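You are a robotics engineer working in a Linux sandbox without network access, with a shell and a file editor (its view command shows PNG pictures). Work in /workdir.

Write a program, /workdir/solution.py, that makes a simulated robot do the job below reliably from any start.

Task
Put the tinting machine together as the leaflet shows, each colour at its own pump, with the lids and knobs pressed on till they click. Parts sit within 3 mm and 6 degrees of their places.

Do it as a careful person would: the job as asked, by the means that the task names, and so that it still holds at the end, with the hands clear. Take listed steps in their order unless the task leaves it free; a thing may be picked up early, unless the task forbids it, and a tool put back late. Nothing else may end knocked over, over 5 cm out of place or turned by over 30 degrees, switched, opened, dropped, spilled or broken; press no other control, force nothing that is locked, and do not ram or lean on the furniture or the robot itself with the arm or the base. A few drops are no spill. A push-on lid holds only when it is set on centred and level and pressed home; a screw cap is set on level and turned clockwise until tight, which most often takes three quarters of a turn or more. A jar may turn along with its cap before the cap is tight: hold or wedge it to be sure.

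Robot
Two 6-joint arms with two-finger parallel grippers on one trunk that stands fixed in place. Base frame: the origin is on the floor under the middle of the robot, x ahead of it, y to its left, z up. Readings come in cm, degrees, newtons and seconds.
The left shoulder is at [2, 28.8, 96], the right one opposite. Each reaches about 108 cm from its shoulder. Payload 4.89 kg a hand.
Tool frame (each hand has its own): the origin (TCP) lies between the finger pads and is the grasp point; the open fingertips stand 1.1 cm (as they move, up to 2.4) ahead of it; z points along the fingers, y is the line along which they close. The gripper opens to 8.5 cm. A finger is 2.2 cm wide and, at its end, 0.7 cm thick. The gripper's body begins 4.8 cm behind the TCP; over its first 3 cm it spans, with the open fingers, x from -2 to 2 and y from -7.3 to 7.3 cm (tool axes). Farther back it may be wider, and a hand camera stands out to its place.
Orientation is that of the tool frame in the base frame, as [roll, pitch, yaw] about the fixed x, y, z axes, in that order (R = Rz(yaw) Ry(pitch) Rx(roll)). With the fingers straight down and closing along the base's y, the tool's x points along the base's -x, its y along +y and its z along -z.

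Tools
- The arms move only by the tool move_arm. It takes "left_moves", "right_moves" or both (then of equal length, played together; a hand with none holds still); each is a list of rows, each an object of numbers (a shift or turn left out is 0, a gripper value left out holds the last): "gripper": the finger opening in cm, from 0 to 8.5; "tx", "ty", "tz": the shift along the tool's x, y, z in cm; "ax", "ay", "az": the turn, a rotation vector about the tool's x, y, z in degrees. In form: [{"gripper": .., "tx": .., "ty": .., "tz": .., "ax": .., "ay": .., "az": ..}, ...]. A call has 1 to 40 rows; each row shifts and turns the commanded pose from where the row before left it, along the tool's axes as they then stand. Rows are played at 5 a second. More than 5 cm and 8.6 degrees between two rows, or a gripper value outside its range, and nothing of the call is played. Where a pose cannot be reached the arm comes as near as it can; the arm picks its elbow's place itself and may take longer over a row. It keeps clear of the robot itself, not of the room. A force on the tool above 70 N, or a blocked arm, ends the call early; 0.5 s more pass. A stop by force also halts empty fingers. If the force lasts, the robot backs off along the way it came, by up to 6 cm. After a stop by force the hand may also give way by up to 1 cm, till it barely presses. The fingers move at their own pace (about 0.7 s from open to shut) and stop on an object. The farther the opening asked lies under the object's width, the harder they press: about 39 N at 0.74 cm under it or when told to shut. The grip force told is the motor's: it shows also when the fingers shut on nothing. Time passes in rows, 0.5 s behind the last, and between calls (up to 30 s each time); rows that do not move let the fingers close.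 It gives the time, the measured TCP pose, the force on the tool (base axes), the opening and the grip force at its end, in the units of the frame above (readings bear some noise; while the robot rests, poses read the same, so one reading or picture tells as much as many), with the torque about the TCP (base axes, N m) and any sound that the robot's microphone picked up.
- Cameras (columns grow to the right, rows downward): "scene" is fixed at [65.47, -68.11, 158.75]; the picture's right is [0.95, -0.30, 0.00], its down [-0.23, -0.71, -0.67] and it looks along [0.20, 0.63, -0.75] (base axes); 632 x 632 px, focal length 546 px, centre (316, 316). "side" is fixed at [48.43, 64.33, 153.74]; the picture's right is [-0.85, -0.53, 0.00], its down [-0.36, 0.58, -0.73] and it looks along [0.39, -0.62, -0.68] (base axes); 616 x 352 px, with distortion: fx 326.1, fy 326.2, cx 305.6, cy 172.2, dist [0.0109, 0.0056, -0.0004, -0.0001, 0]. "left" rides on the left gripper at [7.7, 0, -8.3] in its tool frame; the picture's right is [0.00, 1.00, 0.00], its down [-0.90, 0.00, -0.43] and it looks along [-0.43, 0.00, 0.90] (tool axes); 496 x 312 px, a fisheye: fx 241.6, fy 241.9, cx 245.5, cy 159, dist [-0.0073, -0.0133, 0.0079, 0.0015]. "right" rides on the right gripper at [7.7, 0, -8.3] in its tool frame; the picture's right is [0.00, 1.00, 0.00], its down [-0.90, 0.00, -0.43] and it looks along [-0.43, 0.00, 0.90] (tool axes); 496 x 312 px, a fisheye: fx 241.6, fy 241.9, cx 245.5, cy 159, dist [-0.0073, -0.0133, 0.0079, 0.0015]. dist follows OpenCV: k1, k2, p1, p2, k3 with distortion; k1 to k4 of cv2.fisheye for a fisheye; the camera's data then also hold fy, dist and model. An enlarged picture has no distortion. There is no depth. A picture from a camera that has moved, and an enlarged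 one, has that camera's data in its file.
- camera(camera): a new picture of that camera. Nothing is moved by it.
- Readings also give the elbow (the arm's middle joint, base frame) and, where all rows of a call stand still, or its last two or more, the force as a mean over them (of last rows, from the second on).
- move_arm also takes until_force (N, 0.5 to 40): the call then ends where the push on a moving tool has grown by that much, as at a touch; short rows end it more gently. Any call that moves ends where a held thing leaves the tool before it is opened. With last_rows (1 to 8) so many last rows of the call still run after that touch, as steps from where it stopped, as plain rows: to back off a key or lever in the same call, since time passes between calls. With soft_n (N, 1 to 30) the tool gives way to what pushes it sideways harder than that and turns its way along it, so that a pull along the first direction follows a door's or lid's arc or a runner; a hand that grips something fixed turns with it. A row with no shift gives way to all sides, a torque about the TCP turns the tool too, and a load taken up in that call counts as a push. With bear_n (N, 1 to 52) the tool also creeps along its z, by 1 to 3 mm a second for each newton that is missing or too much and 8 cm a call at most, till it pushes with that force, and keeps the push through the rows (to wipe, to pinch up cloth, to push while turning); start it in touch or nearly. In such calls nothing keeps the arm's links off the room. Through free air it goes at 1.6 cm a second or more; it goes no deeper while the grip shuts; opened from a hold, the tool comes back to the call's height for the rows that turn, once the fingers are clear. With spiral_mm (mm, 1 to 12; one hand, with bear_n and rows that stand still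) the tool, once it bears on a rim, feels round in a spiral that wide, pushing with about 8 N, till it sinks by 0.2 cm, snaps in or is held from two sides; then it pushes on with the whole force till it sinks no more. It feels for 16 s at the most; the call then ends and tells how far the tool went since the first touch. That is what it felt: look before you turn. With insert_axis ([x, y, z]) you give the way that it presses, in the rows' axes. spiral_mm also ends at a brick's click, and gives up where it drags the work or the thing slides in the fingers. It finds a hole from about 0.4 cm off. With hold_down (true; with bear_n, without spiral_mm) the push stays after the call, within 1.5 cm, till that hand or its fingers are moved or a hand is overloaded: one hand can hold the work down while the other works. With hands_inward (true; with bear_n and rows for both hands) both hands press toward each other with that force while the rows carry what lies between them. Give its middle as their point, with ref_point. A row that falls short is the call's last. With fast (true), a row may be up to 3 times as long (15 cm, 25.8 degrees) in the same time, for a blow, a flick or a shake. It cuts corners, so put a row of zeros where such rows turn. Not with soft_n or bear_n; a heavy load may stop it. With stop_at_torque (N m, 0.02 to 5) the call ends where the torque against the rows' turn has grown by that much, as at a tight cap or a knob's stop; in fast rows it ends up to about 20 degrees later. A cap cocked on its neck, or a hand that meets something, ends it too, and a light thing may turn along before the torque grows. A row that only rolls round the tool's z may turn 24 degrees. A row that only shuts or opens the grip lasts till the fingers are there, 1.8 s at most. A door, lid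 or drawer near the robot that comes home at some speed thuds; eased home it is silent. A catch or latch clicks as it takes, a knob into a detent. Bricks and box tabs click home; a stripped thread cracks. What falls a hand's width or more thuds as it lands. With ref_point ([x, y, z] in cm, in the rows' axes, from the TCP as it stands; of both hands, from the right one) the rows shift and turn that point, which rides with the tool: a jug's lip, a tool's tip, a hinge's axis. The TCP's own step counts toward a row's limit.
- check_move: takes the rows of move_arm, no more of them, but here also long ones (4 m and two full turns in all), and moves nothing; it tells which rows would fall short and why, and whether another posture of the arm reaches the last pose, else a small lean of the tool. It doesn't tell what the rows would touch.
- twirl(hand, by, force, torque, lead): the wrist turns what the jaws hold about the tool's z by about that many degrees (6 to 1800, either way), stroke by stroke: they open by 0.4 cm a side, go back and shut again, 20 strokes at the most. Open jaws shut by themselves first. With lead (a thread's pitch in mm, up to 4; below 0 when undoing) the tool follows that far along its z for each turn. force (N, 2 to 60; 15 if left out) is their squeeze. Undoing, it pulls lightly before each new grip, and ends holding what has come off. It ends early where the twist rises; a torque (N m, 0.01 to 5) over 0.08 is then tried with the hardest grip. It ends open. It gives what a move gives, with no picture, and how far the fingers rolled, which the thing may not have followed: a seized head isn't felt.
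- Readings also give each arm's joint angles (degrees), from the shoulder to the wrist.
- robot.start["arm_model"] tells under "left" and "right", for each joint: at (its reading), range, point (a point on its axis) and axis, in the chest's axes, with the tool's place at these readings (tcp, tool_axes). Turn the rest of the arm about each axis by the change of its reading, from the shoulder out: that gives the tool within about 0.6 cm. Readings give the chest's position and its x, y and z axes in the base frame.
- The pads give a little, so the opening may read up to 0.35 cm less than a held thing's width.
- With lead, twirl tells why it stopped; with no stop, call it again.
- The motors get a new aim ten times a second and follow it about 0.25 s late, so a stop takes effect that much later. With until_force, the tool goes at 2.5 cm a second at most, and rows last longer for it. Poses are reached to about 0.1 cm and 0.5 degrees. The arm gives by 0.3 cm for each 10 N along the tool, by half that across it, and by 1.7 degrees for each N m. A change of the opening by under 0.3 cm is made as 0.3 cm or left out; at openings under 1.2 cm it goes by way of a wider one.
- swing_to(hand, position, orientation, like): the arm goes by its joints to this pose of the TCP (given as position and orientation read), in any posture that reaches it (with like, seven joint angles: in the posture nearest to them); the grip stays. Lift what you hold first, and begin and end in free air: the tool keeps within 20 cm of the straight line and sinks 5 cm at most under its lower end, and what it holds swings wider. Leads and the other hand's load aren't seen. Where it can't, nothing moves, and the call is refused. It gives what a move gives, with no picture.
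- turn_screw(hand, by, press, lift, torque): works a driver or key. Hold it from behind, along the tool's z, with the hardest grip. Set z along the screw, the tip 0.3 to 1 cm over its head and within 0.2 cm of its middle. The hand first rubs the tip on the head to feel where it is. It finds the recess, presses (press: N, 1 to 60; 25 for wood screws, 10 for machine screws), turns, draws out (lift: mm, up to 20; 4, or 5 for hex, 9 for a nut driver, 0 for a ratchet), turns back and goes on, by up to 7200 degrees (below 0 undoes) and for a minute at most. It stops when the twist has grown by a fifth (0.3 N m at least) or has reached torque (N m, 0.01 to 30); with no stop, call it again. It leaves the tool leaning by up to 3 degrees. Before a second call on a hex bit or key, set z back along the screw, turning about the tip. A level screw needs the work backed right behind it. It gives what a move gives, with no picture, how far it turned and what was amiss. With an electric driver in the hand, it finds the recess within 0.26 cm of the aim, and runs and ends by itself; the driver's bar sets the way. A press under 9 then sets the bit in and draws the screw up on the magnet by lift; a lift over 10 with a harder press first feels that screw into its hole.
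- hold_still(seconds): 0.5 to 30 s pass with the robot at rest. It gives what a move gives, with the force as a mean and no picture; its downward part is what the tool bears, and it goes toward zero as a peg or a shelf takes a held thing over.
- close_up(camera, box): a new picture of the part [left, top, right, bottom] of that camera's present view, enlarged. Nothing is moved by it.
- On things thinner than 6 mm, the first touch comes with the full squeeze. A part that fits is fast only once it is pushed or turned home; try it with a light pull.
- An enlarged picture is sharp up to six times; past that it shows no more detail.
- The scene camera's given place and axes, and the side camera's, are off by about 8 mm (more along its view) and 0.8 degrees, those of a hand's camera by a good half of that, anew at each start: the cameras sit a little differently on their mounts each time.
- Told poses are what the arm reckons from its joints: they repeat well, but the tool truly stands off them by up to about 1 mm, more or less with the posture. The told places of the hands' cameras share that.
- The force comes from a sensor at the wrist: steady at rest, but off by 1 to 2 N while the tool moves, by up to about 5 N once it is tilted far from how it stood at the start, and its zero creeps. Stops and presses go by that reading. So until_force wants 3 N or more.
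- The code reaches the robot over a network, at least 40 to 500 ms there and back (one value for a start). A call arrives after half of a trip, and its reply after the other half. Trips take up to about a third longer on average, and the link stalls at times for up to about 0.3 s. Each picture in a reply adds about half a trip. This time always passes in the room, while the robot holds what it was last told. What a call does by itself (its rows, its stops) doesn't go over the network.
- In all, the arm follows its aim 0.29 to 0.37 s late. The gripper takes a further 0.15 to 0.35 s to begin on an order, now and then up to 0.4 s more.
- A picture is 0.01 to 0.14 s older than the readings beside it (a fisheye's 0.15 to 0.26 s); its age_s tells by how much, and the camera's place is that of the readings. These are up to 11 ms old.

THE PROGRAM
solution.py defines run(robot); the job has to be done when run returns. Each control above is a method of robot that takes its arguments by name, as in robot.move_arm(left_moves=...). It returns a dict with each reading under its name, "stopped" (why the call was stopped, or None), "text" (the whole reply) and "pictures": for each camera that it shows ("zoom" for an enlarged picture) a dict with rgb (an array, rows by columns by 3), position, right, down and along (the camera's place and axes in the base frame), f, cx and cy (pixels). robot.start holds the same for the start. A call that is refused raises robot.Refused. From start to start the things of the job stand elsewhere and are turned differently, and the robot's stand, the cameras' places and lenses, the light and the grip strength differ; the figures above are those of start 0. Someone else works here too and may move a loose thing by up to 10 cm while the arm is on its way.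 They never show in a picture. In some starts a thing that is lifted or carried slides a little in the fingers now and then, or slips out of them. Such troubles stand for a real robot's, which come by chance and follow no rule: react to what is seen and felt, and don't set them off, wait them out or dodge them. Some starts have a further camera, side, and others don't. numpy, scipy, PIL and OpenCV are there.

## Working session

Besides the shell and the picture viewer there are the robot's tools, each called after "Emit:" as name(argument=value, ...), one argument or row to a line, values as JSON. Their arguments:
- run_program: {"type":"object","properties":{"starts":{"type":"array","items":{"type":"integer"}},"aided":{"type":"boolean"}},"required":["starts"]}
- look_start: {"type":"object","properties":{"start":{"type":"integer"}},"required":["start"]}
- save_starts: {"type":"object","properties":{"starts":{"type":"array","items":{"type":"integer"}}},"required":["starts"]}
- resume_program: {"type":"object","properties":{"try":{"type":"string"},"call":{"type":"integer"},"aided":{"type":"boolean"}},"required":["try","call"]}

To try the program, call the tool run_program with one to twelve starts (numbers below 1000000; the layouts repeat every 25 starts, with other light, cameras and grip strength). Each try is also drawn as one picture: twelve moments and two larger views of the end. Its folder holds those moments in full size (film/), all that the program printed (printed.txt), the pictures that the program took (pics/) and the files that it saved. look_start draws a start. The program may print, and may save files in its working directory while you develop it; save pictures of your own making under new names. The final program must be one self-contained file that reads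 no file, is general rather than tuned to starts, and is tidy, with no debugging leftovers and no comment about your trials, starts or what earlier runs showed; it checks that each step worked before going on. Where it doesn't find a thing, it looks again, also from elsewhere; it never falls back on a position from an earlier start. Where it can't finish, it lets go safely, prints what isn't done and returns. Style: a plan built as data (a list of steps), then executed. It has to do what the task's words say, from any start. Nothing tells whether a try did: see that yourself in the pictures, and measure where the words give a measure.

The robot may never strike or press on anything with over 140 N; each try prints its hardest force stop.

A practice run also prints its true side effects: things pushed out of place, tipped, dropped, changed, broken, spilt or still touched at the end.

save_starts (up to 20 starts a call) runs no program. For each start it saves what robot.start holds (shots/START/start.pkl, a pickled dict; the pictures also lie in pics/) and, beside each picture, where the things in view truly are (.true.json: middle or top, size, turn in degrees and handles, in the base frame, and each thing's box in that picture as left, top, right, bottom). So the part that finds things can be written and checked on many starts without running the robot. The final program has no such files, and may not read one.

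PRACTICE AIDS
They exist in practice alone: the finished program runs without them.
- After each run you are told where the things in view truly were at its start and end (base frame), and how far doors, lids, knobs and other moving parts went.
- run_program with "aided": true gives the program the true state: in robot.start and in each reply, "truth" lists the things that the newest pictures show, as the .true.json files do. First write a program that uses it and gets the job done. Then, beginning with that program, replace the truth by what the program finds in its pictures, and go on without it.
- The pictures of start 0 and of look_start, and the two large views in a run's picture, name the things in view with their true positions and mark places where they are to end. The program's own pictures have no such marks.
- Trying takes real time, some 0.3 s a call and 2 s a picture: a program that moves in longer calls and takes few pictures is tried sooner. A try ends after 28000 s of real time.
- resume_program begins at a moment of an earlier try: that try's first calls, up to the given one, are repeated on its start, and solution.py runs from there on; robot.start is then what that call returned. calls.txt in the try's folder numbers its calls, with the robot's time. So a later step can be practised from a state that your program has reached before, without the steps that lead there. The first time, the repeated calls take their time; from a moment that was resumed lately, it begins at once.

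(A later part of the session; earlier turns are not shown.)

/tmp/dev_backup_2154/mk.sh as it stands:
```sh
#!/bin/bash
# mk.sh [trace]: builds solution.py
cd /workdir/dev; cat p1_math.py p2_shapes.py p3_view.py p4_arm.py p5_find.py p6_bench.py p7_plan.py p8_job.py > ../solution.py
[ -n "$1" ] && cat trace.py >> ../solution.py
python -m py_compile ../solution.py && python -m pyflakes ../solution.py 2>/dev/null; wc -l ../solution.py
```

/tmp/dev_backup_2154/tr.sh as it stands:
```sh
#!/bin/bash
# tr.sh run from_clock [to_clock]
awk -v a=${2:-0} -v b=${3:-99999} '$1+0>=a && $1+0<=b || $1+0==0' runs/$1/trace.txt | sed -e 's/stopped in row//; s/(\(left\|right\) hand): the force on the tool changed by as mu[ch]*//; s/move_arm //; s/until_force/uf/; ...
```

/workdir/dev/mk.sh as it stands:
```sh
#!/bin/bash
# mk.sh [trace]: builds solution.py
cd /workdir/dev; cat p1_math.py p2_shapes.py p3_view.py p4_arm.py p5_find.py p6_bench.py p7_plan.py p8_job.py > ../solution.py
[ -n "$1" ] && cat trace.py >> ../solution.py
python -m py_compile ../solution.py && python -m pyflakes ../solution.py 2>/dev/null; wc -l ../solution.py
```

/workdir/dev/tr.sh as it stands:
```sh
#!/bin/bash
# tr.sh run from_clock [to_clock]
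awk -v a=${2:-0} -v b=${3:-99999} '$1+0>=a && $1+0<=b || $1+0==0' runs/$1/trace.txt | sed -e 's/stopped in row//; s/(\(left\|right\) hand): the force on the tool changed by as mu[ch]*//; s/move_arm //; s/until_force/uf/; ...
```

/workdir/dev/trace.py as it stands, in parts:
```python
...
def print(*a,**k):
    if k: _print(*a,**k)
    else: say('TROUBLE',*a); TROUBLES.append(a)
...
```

Emit:
run_program(
  starts=[654324,174,160,156,164,150,177,169],
  aided=true,
)

```text
start 654324: the program ran to its end; ended at 960 s after 458 calls; force stops 0; side effects: none; picture: runs/032_start654324/film.png
truly, at the start (base frame, cm): tinting machine middle [83.3, -1.8, 84.9], turned -11.0 degrees; red canister middle [86.8, 33.1, 84.7], turned 129.0 degrees; stirring paddle middle [93.1, -19.4, 82.3], turned -142.0 degrees; red plunger middle [73.4, -13.6, 84.2], turned -103.0 degrees; yellow canister middle [87.8, 44.0, 84.4], turned -31.0 degrees; stirring paddle middle [83.4, -26.0, 85.7], turned -45.0 degrees; yellow plunger middle [72.0, -37.4, 84.2], turned 127.0 degrees; blue canister middle [83.7, 19.1, 84.7], turned -51.0 degrees; stirring paddle middle [80.5, -37.6, 85.7], turned 145.0 degrees; blue plunger middle [76.4, -18.0, 84.2], turned -90.0 degrees; canister lid middle [71.8, 38.4, 81.6], turned -90.0 degrees; grey stirrer knob middle [67.7, -14.1, 81.8], turned -41.0 degrees; canister lid middle [71.8, 29.6, 81.6], turned -90.0 degrees; grey stirrer knob middle [66.8, -25.4, 81.8], turned 179.0 degrees; canister lid middle [68.0, 21.5, 81.6], turned 174.0 degrees; grey stirrer knob middle [66.4, -34.4, 81.8], turned -12.0 degrees
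truly, at the end (base frame, cm): tinting machine middle [83.3, -1.7, 84.9], turned -11.0 degrees; red canister middle [75.1, 3.0, 87.3], turned 73.0 degrees; stirring paddle middle [92.9, -0.2, 88.6], turned -171.0 degrees; red plunger middle [73.9, -3.3, 87.4], turned -38.0 degrees; yellow canister middle [84.0, 1.4, 87.2], turned -174.0 degrees; stirring paddle middle [84.0, 1.3, 88.7], turned -20.0 degrees; yellow plunger middle [82.7, -4.9, 87.3], turned 171.0 degrees; blue canister middle [92.8, -0.2, 87.1], turned -86.0 degrees; stirring paddle middle [75.2, 3.1, 88.7], turned 179.0 degrees; blue plunger middle [91.6, -6.5, 87.2], turned -65.0 degrees; canister lid middle [75.2, 3.0, 91.1], turned -115.0 degrees; grey stirrer knob middle [92.9, -0.2, 93.4], turned -27.0 degrees; canister lid middle [84.0, 1.4, 91.1], turned -116.0 degrees; grey stirrer knob middle [84.0, 1.3, 93.4], turned -155.0 degrees; canister lid middle [92.8, -0.2, 91.0], turned 162.0 degrees; grey stirrer knob middle [75.2, 3.0, 93.5], turned 25.0 degrees
done 15 troubles 2 pics 105 real 1468s cpu 100s mem 321

start 174: the program ran to its end; ended at 925 s after 459 calls; force stops 0; side effects: none; picture: runs/032_start174/film.png
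truly, at the start (base frame, cm): tinting machine middle [83.3, -1.8, 84.9], turned -11.0 degrees; red canister middle [86.8, 33.1, 84.7], turned 129.0 degrees; stirring paddle middle [93.1, -19.4, 82.3], turned -142.0 degrees; red plunger middle [73.4, -13.6, 84.2], turned -103.0 degrees; yellow canister middle [87.8, 44.0, 84.4], turned -31.0 degrees; stirring paddle middle [83.4, -26.0, 85.7], turned -45.0 degrees; yellow plunger middle [72.0, -37.4, 84.2], turned 127.0 degrees; blue canister middle [83.7, 19.1, 84.7], turned -51.0 degrees; stirring paddle middle [80.5, -37.6, 85.7], turned 145.0 degrees; blue plunger middle [76.4, -18.0, 84.2], turned -90.0 degrees; canister lid middle [71.8, 38.4, 81.6], turned -90.0 degrees; grey stirrer knob middle [67.7, -14.1, 81.8], turned -41.0 degrees; canister lid middle [71.8, 29.6, 81.6], turned -90.0 degrees; grey stirrer knob middle [66.8, -25.4, 81.8], turned 179.0 degrees; canister lid middle [68.0, 21.5, 81.6], turned 174.0 degrees; grey stirrer knob middle [66.4, -34.4, 81.8], turned -12.0 degrees
truly, at the end (base frame, cm): tinting machine middle [83.3, -1.8, 84.9], turned -11.0 degrees; red canister middle [75.1, 3.0, 87.3], turned 71.0 degrees; stirring paddle middle [92.9, -0.2, 88.6], turned -169.0 degrees; red plunger middle [73.9, -3.3, 87.4], turned -36.0 degrees; yellow canister middle [84.0, 1.4, 87.2], turned 178.0 degrees; stirring paddle middle [84.1, 1.3, 88.7], turned -18.0 degrees; yellow plunger middle [82.7, -4.9, 87.3], turned 174.0 degrees; blue canister middle [92.8, -0.2, 87.1], turned -84.0 degrees; stirring paddle middle [75.2, 3.0, 88.7], turned -179.0 degrees; blue plunger middle [91.6, -6.5, 87.2], turned -73.0 degrees; canister lid middle [84.0, 1.3, 91.1], turned -113.0 degrees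; grey stirrer knob middle [92.9, -0.3, 93.4], turned -44.0 degrees; canister lid middle [92.9, -0.3, 91.0], turned -107.0 degrees; grey stirrer knob middle [84.1, 1.3, 93.4], turned -154.0 degrees; canister lid middle [75.2, 3.0, 91.1], turned 150.0 degrees; grey stirrer knob middle [75.2, 3.0, 93.5], turned 27.0 degrees
done 15 troubles 1 pics 104 real 1452s cpu 103s mem 324

start 160: the program ran to its end; ended at 1030 s after 447 calls; force stops 0; side effects: none; picture: runs/032_start160/film.png
truly, at the start (base frame, cm): tinting machine middle [86.5, 1.2, 84.9], turned 165.0 degrees; red canister middle [83.1, 26.1, 84.7], turned -99.0 degrees; stirring paddle middle [90.1, -14.2, 85.7], turned -170.0 degrees; red plunger middle [73.9, -31.5, 84.2], turned -78.0 degrees; yellow canister middle [92.1, 39.1, 84.7], turned 30.0 degrees; stirring paddle middle [88.4, -26.0, 85.7], turned -45.0 degrees; yellow plunger middle [70.6, -37.6, 84.2], turned -91.0 degrees; blue canister middle [93.5, 16.5, 84.8], turned -95.0 degrees; stirring paddle middle [94.0, -34.3, 85.8], turned 99.0 degrees; blue plunger middle [82.6, -36.0, 84.2], turned -13.0 degrees; canister lid middle [78.5, 40.3, 81.6], turned -33.0 degrees; grey stirrer knob middle [77.8, -13.6, 81.8], turned 139.0 degrees; canister lid middle [73.9, 30.9, 81.6], turned 122.0 degrees; grey stirrer knob middle [71.3, -26.6, 81.8], turned -9.0 degrees; canister lid middle [81.5, 17.2, 81.6], turned -129.0 degrees; grey stirrer knob middle [74.9, -39.8, 81.3], turned 174.0 degrees
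truly, at the end (base frame, cm): tinting machine middle [86.5, 1.2, 84.9], turned 165.0 degrees; red canister middle [94.4, -4.2, 87.1], turned -137.0 degrees; stirring paddle middle [77.1, 0.4, 88.7], turned -158.0 degrees; red plunger middle [96.1, 2.0, 87.2], turned 144.0 degrees; yellow canister middle [85.7, -1.8, 87.2], turned -37.0 degrees; stirring paddle middle [94.4, -4.1, 88.6], turned -16.0 degrees; yellow plunger middle [87.3, 4.2, 87.3], turned -18.0 degrees; blue canister middle [77.0, 0.4, 87.3], turned -141.0 degrees; stirring paddle middle [85.8, -1.9, 88.7], turned 123.0 degrees; blue plunger middle [78.7, 6.5, 87.4], turned 61.0 degrees; canister lid middle [85.8, -1.9, 91.1], turned -70.0 degrees; grey stirrer knob middle [85.8, -1.9, 93.4], turned 152.0 degrees; canister lid middle [77.1, 0.4, 91.1], turned 105.0 degrees; grey stirrer knob middle [94.4, -4.1, 93.4], turned 12.0 degrees; canister lid middle [94.4, -4.2, 91.0], turned -96.0 degrees; grey stirrer knob middle [77.1, 0.3, 93.5], turned -154.0 degrees
done 15 troubles 1 pics 101 real 1584s cpu 108s mem 335

start 156: the program ran to its end; ended at 864 s after 421 calls; force stops 0; side effects: none; picture: runs/032_start156/film.png
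truly, at the start (base frame, cm): tinting machine middle [76.9, 10.2, 84.9], turned 175.0 degrees; red canister middle [83.0, 26.7, 84.8], turned 75.0 degrees; stirring paddle middle [78.1, -2.3, 85.7], turned -176.0 degrees; red plunger middle [75.8, -29.5, 83.3], turned -31.0 degrees; yellow canister middle [64.0, 23.4, 84.7], turned 11.0 degrees; stirring paddle middle [84.7, -11.3, 85.5], turned 153.0 degrees; yellow plunger middle [63.2, -22.8, 84.2], turned 121.0 degrees; blue canister middle [83.6, 38.5, 84.8], turned -177.0 degrees; stirring paddle middle [67.9, -16.9, 85.7], turned -180.0 degrees; blue plunger middle [69.6, -10.7, 84.2], turned -121.0 degrees; canister lid middle [68.7, 48.8, 81.6], turned 95.0 degrees; grey stirrer knob middle [60.6, -10.1, 81.8], turned -131.0 degrees; canister lid middle [66.8, 39.6, 81.6], turned -90.0 degrees; grey stirrer knob middle [60.6, -16.5, 81.8], turned 109.0 degrees; canister lid middle [66.8, 30.8, 81.6], turned -90.0 degrees; grey stirrer knob middle [64.8, -27.7, 81.8], turned -118.0 degrees
truly, at the end (base frame, cm): tinting machine middle [76.9, 10.2, 84.9], turned 175.0 degrees; red canister middle [85.6, 6.2, 87.1], turned 42.0 degrees; stirring paddle middle [76.8, 7.0, 88.7], turned -162.0 degrees; red plunger middle [86.2, 12.5, 87.2], turned -18.0 degrees; yellow canister middle [76.7, 7.0, 87.2], turned -25.0 degrees; stirring paddle middle [67.8, 7.9, 88.7], turned -178.0 degrees; yellow plunger middle [77.2, 13.4, 87.3], turned -176.0 degrees; blue canister middle [67.7, 7.8, 87.3], turned 125.0 degrees; stirring paddle middle [85.6, 6.3, 88.6], turned -157.0 degrees; blue plunger middle [68.2, 14.2, 87.4], turned -78.0 degrees; canister lid middle [67.8, 7.8, 91.1], turned 59.0 degrees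; grey stirrer knob middle [67.8, 7.9, 93.5], turned -114.0 degrees; canister lid middle [85.6, 6.2, 91.0], turned -107.0 degrees; grey stirrer knob middle [85.7, 6.3, 93.4], turned 153.0 degrees; canister lid middle [76.7, 7.0, 91.1], turned -107.0 degrees; grey stirrer knob middle [76.8, 7.0, 93.4], turned -164.0 degrees
done 15 troubles 0 pics 96 real 1336s cpu 89s mem 333

start 164: the program ran to its end; ended at 907 s after 430 calls; force stops 0; side effects: none; picture: runs/032_start164/film.png
truly, at the start (base frame, cm): tinting machine middle [81.6, -8.0, 85.0], turned -90.0 degrees; red canister middle [81.4, 23.1, 84.7], turned 0.0 degrees; stirring paddle middle [72.8, -56.2, 81.6], turned 22.0 degrees; red plunger middle [105.2, -19.0, 81.5], turned 107.0 degrees; yellow canister middle [87.5, 30.9, 84.7], turned -144.0 degrees; stirring paddle middle [88.4, -36.0, 85.7], turned -45.0 degrees; yellow plunger middle [94.3, -33.0, 83.3], turned -178.0 degrees; blue canister middle [94.4, 18.0, 84.8], turned 63.0 degrees; stirring paddle middle [83.6, -56.6, 81.6], turned -22.0 degrees; blue plunger middle [91.7, -2.7, 84.2], turned 131.0 degrees; canister lid middle [72.0, 31.0, 81.5], turned 120.0 degrees; grey stirrer knob middle [71.0, -19.6, 81.8], turned 145.0 degrees; canister lid middle [72.7, 21.3, 81.6], turned -54.0 degrees; grey stirrer knob middle [74.9, -27.9, 81.8], turned 73.0 degrees; canister lid middle [76.8, 10.8, 81.6], turned -90.0 degrees; grey stirrer knob middle [79.1, -41.4, 81.8], turned 170.0 degrees
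truly, at the end (base frame, cm): tinting machine middle [81.6, -8.0, 85.0], turned -90.0 degrees; red canister middle [84.8, 1.0, 87.3], turned -21.0 degrees; stirring paddle middle [84.8, -8.0, 88.7], turned 54.0 degrees; red plunger middle [78.4, 1.0, 87.4], turned -67.0 degrees; yellow canister middle [84.8, -8.0, 87.3], turned 164.0 degrees; stirring paddle middle [84.8, 1.1, 88.7], turned -16.0 degrees; yellow plunger middle [78.5, -8.0, 87.4], turned -159.0 degrees; blue canister middle [84.8, -16.9, 87.3], turned 24.0 degrees; stirring paddle middle [84.8, -16.9, 88.7], turned 134.0 degrees; blue plunger middle [78.5, -17.0, 87.4], turned 139.0 degrees; canister lid middle [84.8, 1.0, 91.1], turned 149.0 degrees; grey stirrer knob middle [84.8, 1.1, 93.5], turned 174.0 degrees; canister lid middle [84.8, -8.0, 91.1], turned -75.0 degrees; grey stirrer knob middle [84.8, -8.0, 93.5], turned 94.0 degrees; canister lid middle [84.8, -16.9, 91.1], turned -161.0 degrees; grey stirrer knob middle [84.8, -16.9, 93.5], turned -160.0 degrees
done 15 troubles 0 pics 102 real 1417s cpu 117s mem 320

start 150: the program ran to its end; ended at 904 s after 453 calls; force stops 0; side effects: none; picture: runs/032_start150/film.png
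truly, at the start (base frame, cm): tinting machine middle [81.6, -3.0, 85.0], turned -90.0 degrees; red canister middle [86.6, 21.0, 84.7], turned -73.0 degrees; stirring paddle middle [97.9, -17.8, 82.1], turned -90.0 degrees; red plunger middle [90.7, -41.1, 84.2], turned -120.0 degrees; yellow canister middle [87.1, 33.2, 84.7], turned -90.0 degrees; stirring paddle middle [94.8, -12.0, 81.9], turned 163.0 degrees; yellow plunger middle [82.9, -42.2, 84.2], turned -156.0 degrees; blue canister middle [92.8, 12.1, 84.8], turned -85.0 degrees; stirring paddle middle [97.9, -33.7, 82.9], turned -92.0 degrees; blue plunger middle [71.5, -14.8, 84.2], turned -161.0 degrees; canister lid middle [76.5, 38.6, 81.3], turned -144.0 degrees; grey stirrer knob middle [70.7, -22.6, 81.8], turned -84.0 degrees; canister lid middle [73.2, 25.6, 81.6], turned -162.0 degrees; grey stirrer knob middle [76.3, -30.3, 81.8], turned -25.0 degrees; canister lid middle [76.8, 15.8, 81.6], turned -90.0 degrees; grey stirrer knob middle [72.4, -35.4, 81.8], turned 45.0 degrees
truly, at the end (base frame, cm): tinting machine middle [81.6, -3.0, 85.0], turned -90.0 degrees; red canister middle [84.8, 6.0, 87.3], turned -100.0 degrees; stirring paddle middle [84.9, -12.0, 88.7], turned -122.0 degrees; red plunger middle [78.4, 5.9, 87.4], turned -86.0 degrees; yellow canister middle [84.8, -3.0, 87.3], turned -116.0 degrees; stirring paddle middle [84.7, -2.9, 88.7], turned -10.0 degrees; yellow plunger middle [78.5, -3.0, 87.4], turned -173.0 degrees; blue canister middle [84.8, -11.9, 87.3], turned -138.0 degrees; stirring paddle middle [84.9, 6.0, 88.7], turned -111.0 degrees; blue plunger middle [78.4, -12.0, 87.4], turned -137.0 degrees; canister lid middle [84.8, -3.0, 91.1], turned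 99.0 degrees; grey stirrer knob middle [84.7, -2.9, 93.5], turned -52.0 degrees; canister lid middle [84.8, 6.0, 91.1], turned -178.0 degrees; grey stirrer knob middle [84.9, -12.0, 93.5], turned -14.0 degrees; canister lid middle [84.8, -11.9, 91.1], turned -137.0 degrees; grey stirrer knob middle [84.9, 6.0, 93.5], turned 88.0 degrees
done 15 troubles 0 pics 104 real 1432s cpu 120s mem 331

start 177: the program ran to its end; ended at 1008 s after 451 calls; force stops 0; side effects: none; picture: runs/032_start177/film.png
truly, at the start (base frame, cm): tinting machine middle [78.5, -7.8, 85.0], turned 92.0 degrees; red canister middle [81.9, 18.7, 84.7], turned 65.0 degrees; stirring paddle middle [74.9, -27.7, 85.7], turned -26.0 degrees; red plunger middle [64.0, -21.3, 84.2], turned 23.0 degrees; yellow canister middle [83.7, 28.9, 84.6], turned 119.0 degrees; stirring paddle middle [78.4, -36.0, 85.7], turned -45.0 degrees; yellow plunger middle [83.8, -45.7, 83.3], turned 62.0 degrees; blue canister middle [77.1, 11.4, 84.7], turned -90.0 degrees; stirring paddle middle [88.5, -21.7, 82.1], turned 161.0 degrees; blue plunger middle [63.9, -11.7, 84.2], turned 172.0 degrees; canister lid middle [69.2, 31.7, 81.6], turned 157.0 degrees; grey stirrer knob middle [66.5, -32.6, 81.8], turned -36.0 degrees; canister lid middle [64.4, 20.3, 81.6], turned 86.0 degrees; grey stirrer knob middle [66.0, -39.5, 81.8], turned -171.0 degrees; canister lid middle [64.6, 9.8, 81.6], turned -157.0 degrees; grey stirrer knob middle [70.6, -49.6, 81.2], turned 69.0 degrees
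truly, at the end (base frame, cm): tinting machine middle [78.5, -7.8, 85.0], turned 92.0 degrees; red canister middle [75.7, -16.9, 87.3], turned 31.0 degrees; stirring paddle middle [75.8, -16.9, 88.7], turned -21.0 degrees; red plunger middle [82.0, -16.6, 87.4], turned -2.0 degrees; yellow canister middle [75.4, -7.9, 87.3], turned 95.0 degrees; stirring paddle middle [75.4, -7.9, 88.7], turned -20.0 degrees; yellow plunger middle [81.7, -7.7, 87.4], turned 67.0 degrees; blue canister middle [75.0, 1.0, 87.3], turned -105.0 degrees; stirring paddle middle [75.0, 1.0, 88.7], turned 20.0 degrees; blue plunger middle [81.4, 1.4, 87.4], turned 168.0 degrees; canister lid middle [75.0, 1.0, 91.1], turned 133.0 degrees; grey stirrer knob middle [75.4, -7.9, 93.5], turned -21.0 degrees; canister lid middle [75.4, -7.9, 91.1], turned 72.0 degrees; grey stirrer knob middle [75.8, -16.9, 93.5], turned -153.0 degrees; canister lid middle [75.7, -16.9, 91.1], turned 178.0 degrees; grey stirrer knob middle [75.0, 1.0, 93.5], turned 150.0 degrees
done 15 troubles 1 pics 103 real 1544s cpu 100s mem 335

start 169: the program ran to its end; ended at 1005 s after 466 calls; force stops 0; side effects: none; picture: runs/032_start169/film.png
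truly, at the start (base frame, cm): tinting machine middle [81.6, -3.7, 85.0], turned -89.0 degrees; red canister middle [84.2, 23.7, 84.7], turned -2.0 degrees; stirring paddle middle [97.4, -9.9, 82.1], turned 161.0 degrees; red plunger middle [92.2, -42.7, 84.2], turned 51.0 degrees; yellow canister middle [91.5, 33.9, 84.7], turned 126.0 degrees; stirring paddle middle [88.7, -31.6, 85.7], turned -44.0 degrees; yellow plunger middle [90.2, -23.6, 84.2], turned -90.0 degrees; blue canister middle [86.9, 15.8, 84.7], turned -89.0 degrees; stirring paddle middle [85.2, -40.7, 85.7], turned -23.0 degrees; blue plunger middle [71.0, -28.0, 84.2], turned -85.0 degrees; canister lid middle [77.1, 36.8, 81.5], turned -104.0 degrees; grey stirrer knob middle [71.2, -22.9, 81.8], turned -74.0 degrees; canister lid middle [76.5, 23.9, 81.6], turned -89.0 degrees; grey stirrer knob middle [76.2, -29.9, 81.8], turned -122.0 degrees; canister lid middle [76.6, 15.1, 81.6], turned -89.0 degrees; grey stirrer knob middle [76.3, -47.0, 80.9], turned 44.0 degrees
truly, at the end (base frame, cm): tinting machine middle [81.6, -3.7, 85.0], turned -89.0 degrees; red canister middle [84.7, 5.4, 87.3], turned -3.0 degrees; stirring paddle middle [85.0, -12.6, 88.7], turned 144.0 degrees; red plunger middle [78.3, 5.3, 87.4], turned 84.0 degrees; yellow canister middle [84.8, -3.6, 87.3], turned 89.0 degrees; stirring paddle middle [84.9, -3.7, 88.7], turned -21.0 degrees; yellow plunger middle [78.4, -3.7, 87.4], turned -96.0 degrees; blue canister middle [84.9, -12.6, 87.3], turned -106.0 degrees; stirring paddle middle [84.7, 5.3, 88.7], turned 21.0 degrees; blue plunger middle [78.6, -12.7, 87.4], turned -99.0 degrees; canister lid middle [84.7, 5.4, 91.1], turned 175.0 degrees; grey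 stirrer knob middle [84.7, 5.3, 93.5], turned -10.0 degrees; canister lid middle [84.9, -12.6, 91.1], turned -127.0 degrees; grey stirrer knob middle [84.9, -3.7, 93.5], turned -89.0 degrees; canister lid middle [84.8, -3.6, 91.1], turned -137.0 degrees; grey stirrer knob middle [85.0, -12.6, 93.5], turned 96.0 degrees
done 15 troubles 0 pics 109 real 1564s cpu 126s mem 332
```

```bash
cd /workdir; grep -h TROUBLE runs/032_*/trace.txt | cut -c1-120; python - <<'EOF'
import re,glob,numpy as np
rows=[]
for f in sorted(glob.glob('runs/032_*/trace.txt')):
    L=open(f).read().split('\n')
    for i,l in enumerate(L):
        if 'pressing' in l:
            j=next(k for k in range(i,len(L)) if 'pressed' in L[k] or 'TROUBLE' in L[k])
            B=L[i:j]; P=[x for x in B if ' play ' in x]
            k=next(n for n,x in enumerate(P) if "38" in x.split('}')[0])
            num=lambda s:[np.array(re.findall(r'-?\d+\.?\d*',g),float) for g in re.findall(r'\[([^\]]*)\]',s)]
            a,b=num(P[k-1]),num(P[k]); z=b[1]; out=z[:2]/np.linalg.norm(z[:2])
            kind='lid' if '2.6' in P[0].split('}')[0] else 'knob'
            n38=sum("38" in x.split('}')[0] for x in P); n20=sum("20" in x.split('}')[0] for x in P)
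            rows.append((kind,round(np.degrees(np.arccos(-z[2]))),n38,n20,round((b[0]-a[0])[:2]@out,2),round((b[2]-a[2])[:2]@out,1),round((b[2]-a[2])[2],1)))
for kind in ('lid','knob'):
    R=sorted(r for r in rows if r[0]==kind); print(kind,len(R),'strokes',sum(r[2] for r in R),'second',sum(r[3] for r in R))
    A=np.array([r[4:] for r in R]); print(' slide',A[:,0].min(),A[:,0].mean().round(2),A[:,0].max(),'Fout',A[:,1].min(),A[:,1].mean().round(1),A[:,1].max(),'Fz',A[:,2].min(),A[:,2].max(), 'leans',sorted({r[1] for r in R}))
EOF
```

```text
 867.8 TROUBLE mount plunger 3 of 3: the part slipped out
 355.7 TROUBLE mount paddle 3 of 3: something is in the fingers' way
 138.3 TROUBLE mount canister 1 of 3: the part is not seen where it was
 358.2 TROUBLE mount paddle 3 of 3: something is in the fingers' way
 491.1 TROUBLE mount lid 1 of 3: the part is not seen where it was
lid 24 strokes 26 second 1
 slide -0.06 0.06 0.17 Fout -4.8 -2.0 1.2 Fz 0.1 28.7 leans [8, 11, 20, 30, 31]
knob 24 strokes 25 second 2
 slide -0.02 0.08 0.19 Fout -2.9 -1.3 -0.2 Fz 19.4 28.7 leans [8, 11, 20, 22, 31]
```

```bash
cd /workdir; cat > dev/presses.py <<'EOF'
import re,glob,sys,numpy as np
rows=[]
for f in sorted(glob.glob(f'runs/{sys.argv[1]}_*/trace.txt')):
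    L=open(f).read().split('\n')
    for i,l in enumerate(L):
        if 'pressing' in l:
            j=next(k for k in range(i,len(L)) if 'pressed' in L[k] or 'TROUBLE' in L[k])
            P=[x for x in L[i:j] if ' play ' in x]
            k=next(n for n,x in enumerate(P) if "force': 38" in x)
            num=lambda s:[np.array(re.findall(r'-?\d+\.?\d*',g),float) for g in re.findall(r'\[([^\]]*)\]',s)]
            a,b=num(P[k-1]),num(P[k]); z=b[1]; out=z[:2]/np.linalg.norm(z[:2])
            kind='lid' if "'grip': 2.6" in P[0] else 'knob'
            n38=sum("force': 38" in x for x in P); n20=sum("force': 20" in x for x in P)
            rows.append((kind,round(np.degrees(np.arccos(-z[2]))),n38,n20,round((b[0]-a[0])[:2]@out,2),round((b[2]-a[2])[:2]@out,1),round((b[2]-a[2])[2],1)))
            if n38>1 or n20: print(f,l[:60],rows[-1])
for kind in ('lid','knob'):
    R=sorted(r for r in rows if r[0]==kind); print(kind,len(R),'strokes',sum(r[2] for r in R),'second',sum(r[3] for r in R))
    A=np.array([r[4:] for r in R]); print(' slide',A[:,0].min(),A[:,0].mean().round(2),A[:,0].max(),'Fout',A[:,1].min(),A[:,1].mean().round(1),A[:,1].max(),'Fz',A[:,2].min(),A[:,2].max(), 'leans',sorted({r[1] for r in R}))
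EOF
python dev/presses.py 032; for s in 654324 174 160 177; do grep -H TROUBLE runs/032_start$s/trace.txt | cut -c1-120; done; W=190 dev/tr.sh 032_start654324 850 905
```

```text
lid 24 strokes 24 second 0
 slide -0.06 0.06 0.17 Fout -4.8 -2.0 1.2 Fz 18.1 28.7 leans [8, 11, 20, 30, 31]
knob 24 strokes 24 second 0
 slide -0.02 0.08 0.19 Fout -2.9 -1.3 -0.2 Fz 19.4 28.7 leans [8, 11, 20, 22, 31]
runs/032_start654324/trace.txt: 358.2 TROUBLE mount paddle 3 of 3: something is in the fingers' way
runs/032_start654324/trace.txt: 491.1 TROUBLE mount lid 1 of 3: the part is not seen where it was
runs/032_start174/trace.txt: 355.7 TROUBLE mount paddle 3 of 3: something is in the fingers' way
runs/032_start160/trace.txt: 867.8 TROUBLE mount plunger 3 of 3: the part slipped out
runs/032_start177/trace.txt: 138.3 TROUBLE mount canister 1 of 3: the part is not seen where it was
 859.9 {'uf': 6} STOP 7 F [-0.3, -0.1, 1.1] at [82.63, -5.17, 91.29]
 859.9 short -0.11 True {'search': False} F [-0.3 -0.1 1.1] lateral [-0. -0.07]
 863.9 mounted yellow plunger True e0.70 p1.00 ev27 off [-0.06 0.06 0.1 ] tilt 1.2 err [0.13 -0.05 -0.03] tilt 1.3/0 pic 95
 863.9 pick red plunger [73.4 -13.7 84.2] t0 right cost 2.3 w2.38 th0 lean0 station -9.0
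 867.4 hover e0.60 p1.00 ev35 moved [-0.04 0.09 -0. ] err [0. -0.02 -0.02] tilt 0.0/0 pic 96
 878.4 width 2.36 F [-0.6 -0.4 0.2]
 884.9 hold e0.62 p1.00 ev36 foot moved [0.09 0.11 -0.04] swung 1.0 err [0.05 0.11 -0.04] tilt 1.8/1 pic 97
 884.9 seat moved [0. 0.11 0.01] aside [0. 0.] Me 0.49
 900.7 short -0.14 True {'search': False} F [-0.8 -0.4 4.1] lateral [-0.03 0.02]
```

```bash
cd /workdir; W=190 dev/tr.sh 032_start160 835 1030
```

```text
 852.3 hover e0.71 p1.00 ev50 moved [0.02 -0.01 0. ] err [0.06 0.04 -0.07] tilt 0.0/0 pic 87
 862.0 width 2.41 F [1.1 -0.2 0.5]
 867.8 {} STOP 13 (left hand): the held thing left the tool; the comma heard thud F [1.1, -0.7, -0.1] at [90.32, -7.85, 104.61]
 867.8 TROUBLE mount plunger 3 of 3: the part slipped out
 867.8 free hands [('left', 'red plunger', 1.35), ('right', None, 3.93)]
 870.3 locate red plunger [91.06 -8.75 82.93]
 888.5 located [88.16 -10.94 81.88] err [0.06 0.06 -0.02] tilt 83.7/84 pic 90
 888.5 pick red plunger [88.2 -10.9 81.9] t84 right cost 15.5 w2.38 th90 lean6 station None
 913.4 hover e0.75 p1.00 ev58 moved [-0.05 -0.08 0.09] err [0. -0.01 0.07] tilt 83.7/84 pic 91
 924.5 width 2.38 F [-0.8 0.9 0. ]
 939.7 {'uf': 4} STOP 18 F [-1.3, 0.8, 0.3] at [74.1, -13.28, 84.28]
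 943.8 set down [77.95 -9.41 81.49] t84
 943.8 locate red plunger [75.57 -11.78 82.01]
 954.9 located [75.52 -11.8 81.88] err [0.02 -0. -0.02] tilt 84.2/84 pic 94
 954.9 pick red plunger [75.5 -11.8 81.9] t84 left cost 7.1 w2.38 th40 lean44 station -9.0
 971.2 hover e0.76 p1.00 ev55 moved [0.07 0.04 0.04] err [0.09 0.03 0.02] tilt 84.2/84 pic 95
 984.1 width 2.38 F [-1.8 1.1 -1.7]
 993.2 hold e0.60 p1.00 ev39 foot moved [0.07 0.05 -0.03] swung 1.2 err [0.03 0.05 -0.07] tilt 0.9/0 pic 96
 993.2 seat moved [0.06 0.05 -0.02] aside [0. 0.] Me 0.59
1007.9 {'uf': 6} STOP 6 F [1.2, -0.5, 1.2] at [94.96, 3.38, 91.0]
1007.9 short 0.16 True {'search': False} F [1.2 -0.5 1.2] lateral [0.03 0.03]
1012.0 mounted red plunger True e0.76 p1.00 ev27 off [0.03 0.07 0.01] tilt 0.2 err [-0.05 0.05 0.02] tilt 0.4/0 pic 97
1022.7 mounted lid True e0.66 p1.00 ev105 off [0.02 0.03 0.07] tilt 0.6 err [-0.04 -0.01 -0.05] tilt 0.4/0 pic 100
1022.7 mounted lid True e0.65 p1.00 ev111 off [0.04 0.08 0.12] tilt 0.5 err [-0.04 0. -0.12] tilt 0.4/0 pic 100
1022.7 mounted lid True e0.49 p0.95 ev88 off [-0.03 0.03 0.12] tilt 0.6 err [0.07 0.01 -0.09] tilt 0.4/0 pic 100
1022.7 mounted knob True e0.79 p1.00 ev88 off [0.11 0.01 0.08] tilt 0.5 err [-0.03 0.08 -0.07] tilt 0.4/0 pic 100
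1022.7 mounted knob True e0.60 p1.00 ev69 off [-0.09 0.11 0.16] tilt 0.4 err [0.08 -0.09 -0.11] tilt 0.4/0 pic 100
1022.7 mounted knob True e0.67 p1.00 ev73 off [0.06 0.07 0.13] tilt 0.5 err [-0.02 -0. -0.04] tilt 0.4/0 pic 100
1022.7 mounted red plunger True e0.67 p1.00 ev69 off [0.07 0.06 0.14] tilt 0.9 err [-0.04 -0.01 0.02] tilt 0.4/0 pic 100
1022.7 mounted yellow plunger True e0.68 p1.00 ev68 off [0.06 0.01 0.04] tilt 0.6 err [0.06 0.08 -0.01] tilt 0.4/0 pic 100
1022.7 mounted blue plunger True e0.70 p1.00 ev70 off [0.1 -0.02 0.01] tilt 0.1 err [-0.05 0.07 -0.04] tilt 0.4/0 pic 100
```

```bash
cd /workdir; dev/mk.sh; cp solution.py /tmp/final_v2.py; cp solution.py dev/final_v2.py; awk 'length>120' solution.py | wc -l; grep -n -i -E "open\(|pickle|truth|trial|start [0-9]|debug|todo|earlier run" solution.py; sed -n 1,26p solution.py
```

```text
1891 ../solution.py
0
"""Assembles the tinting machine: canisters, paddles, lids, knobs, plungers.

Lengths are in cm, angles in degrees, forces in N. A pose is a 4 x 4 matrix in the base frame.
Every part's own frame has its origin in the middle of its foot and z along its axis.
"""
import copy
import functools
import itertools
from dataclasses import dataclass, field

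import cv2
import numpy as np
from scipy import ndimage
from scipy.spatial.transform import Rotation

UP = np.array([0.0, 0.0, 1.0])
SIDES = ("left", "right")
COLOURS = ("red", "yellow", "blue")


class Trouble(Exception):
    """A step did not work out as planned."""


# ------------------------------------------------------------------ geometry
```

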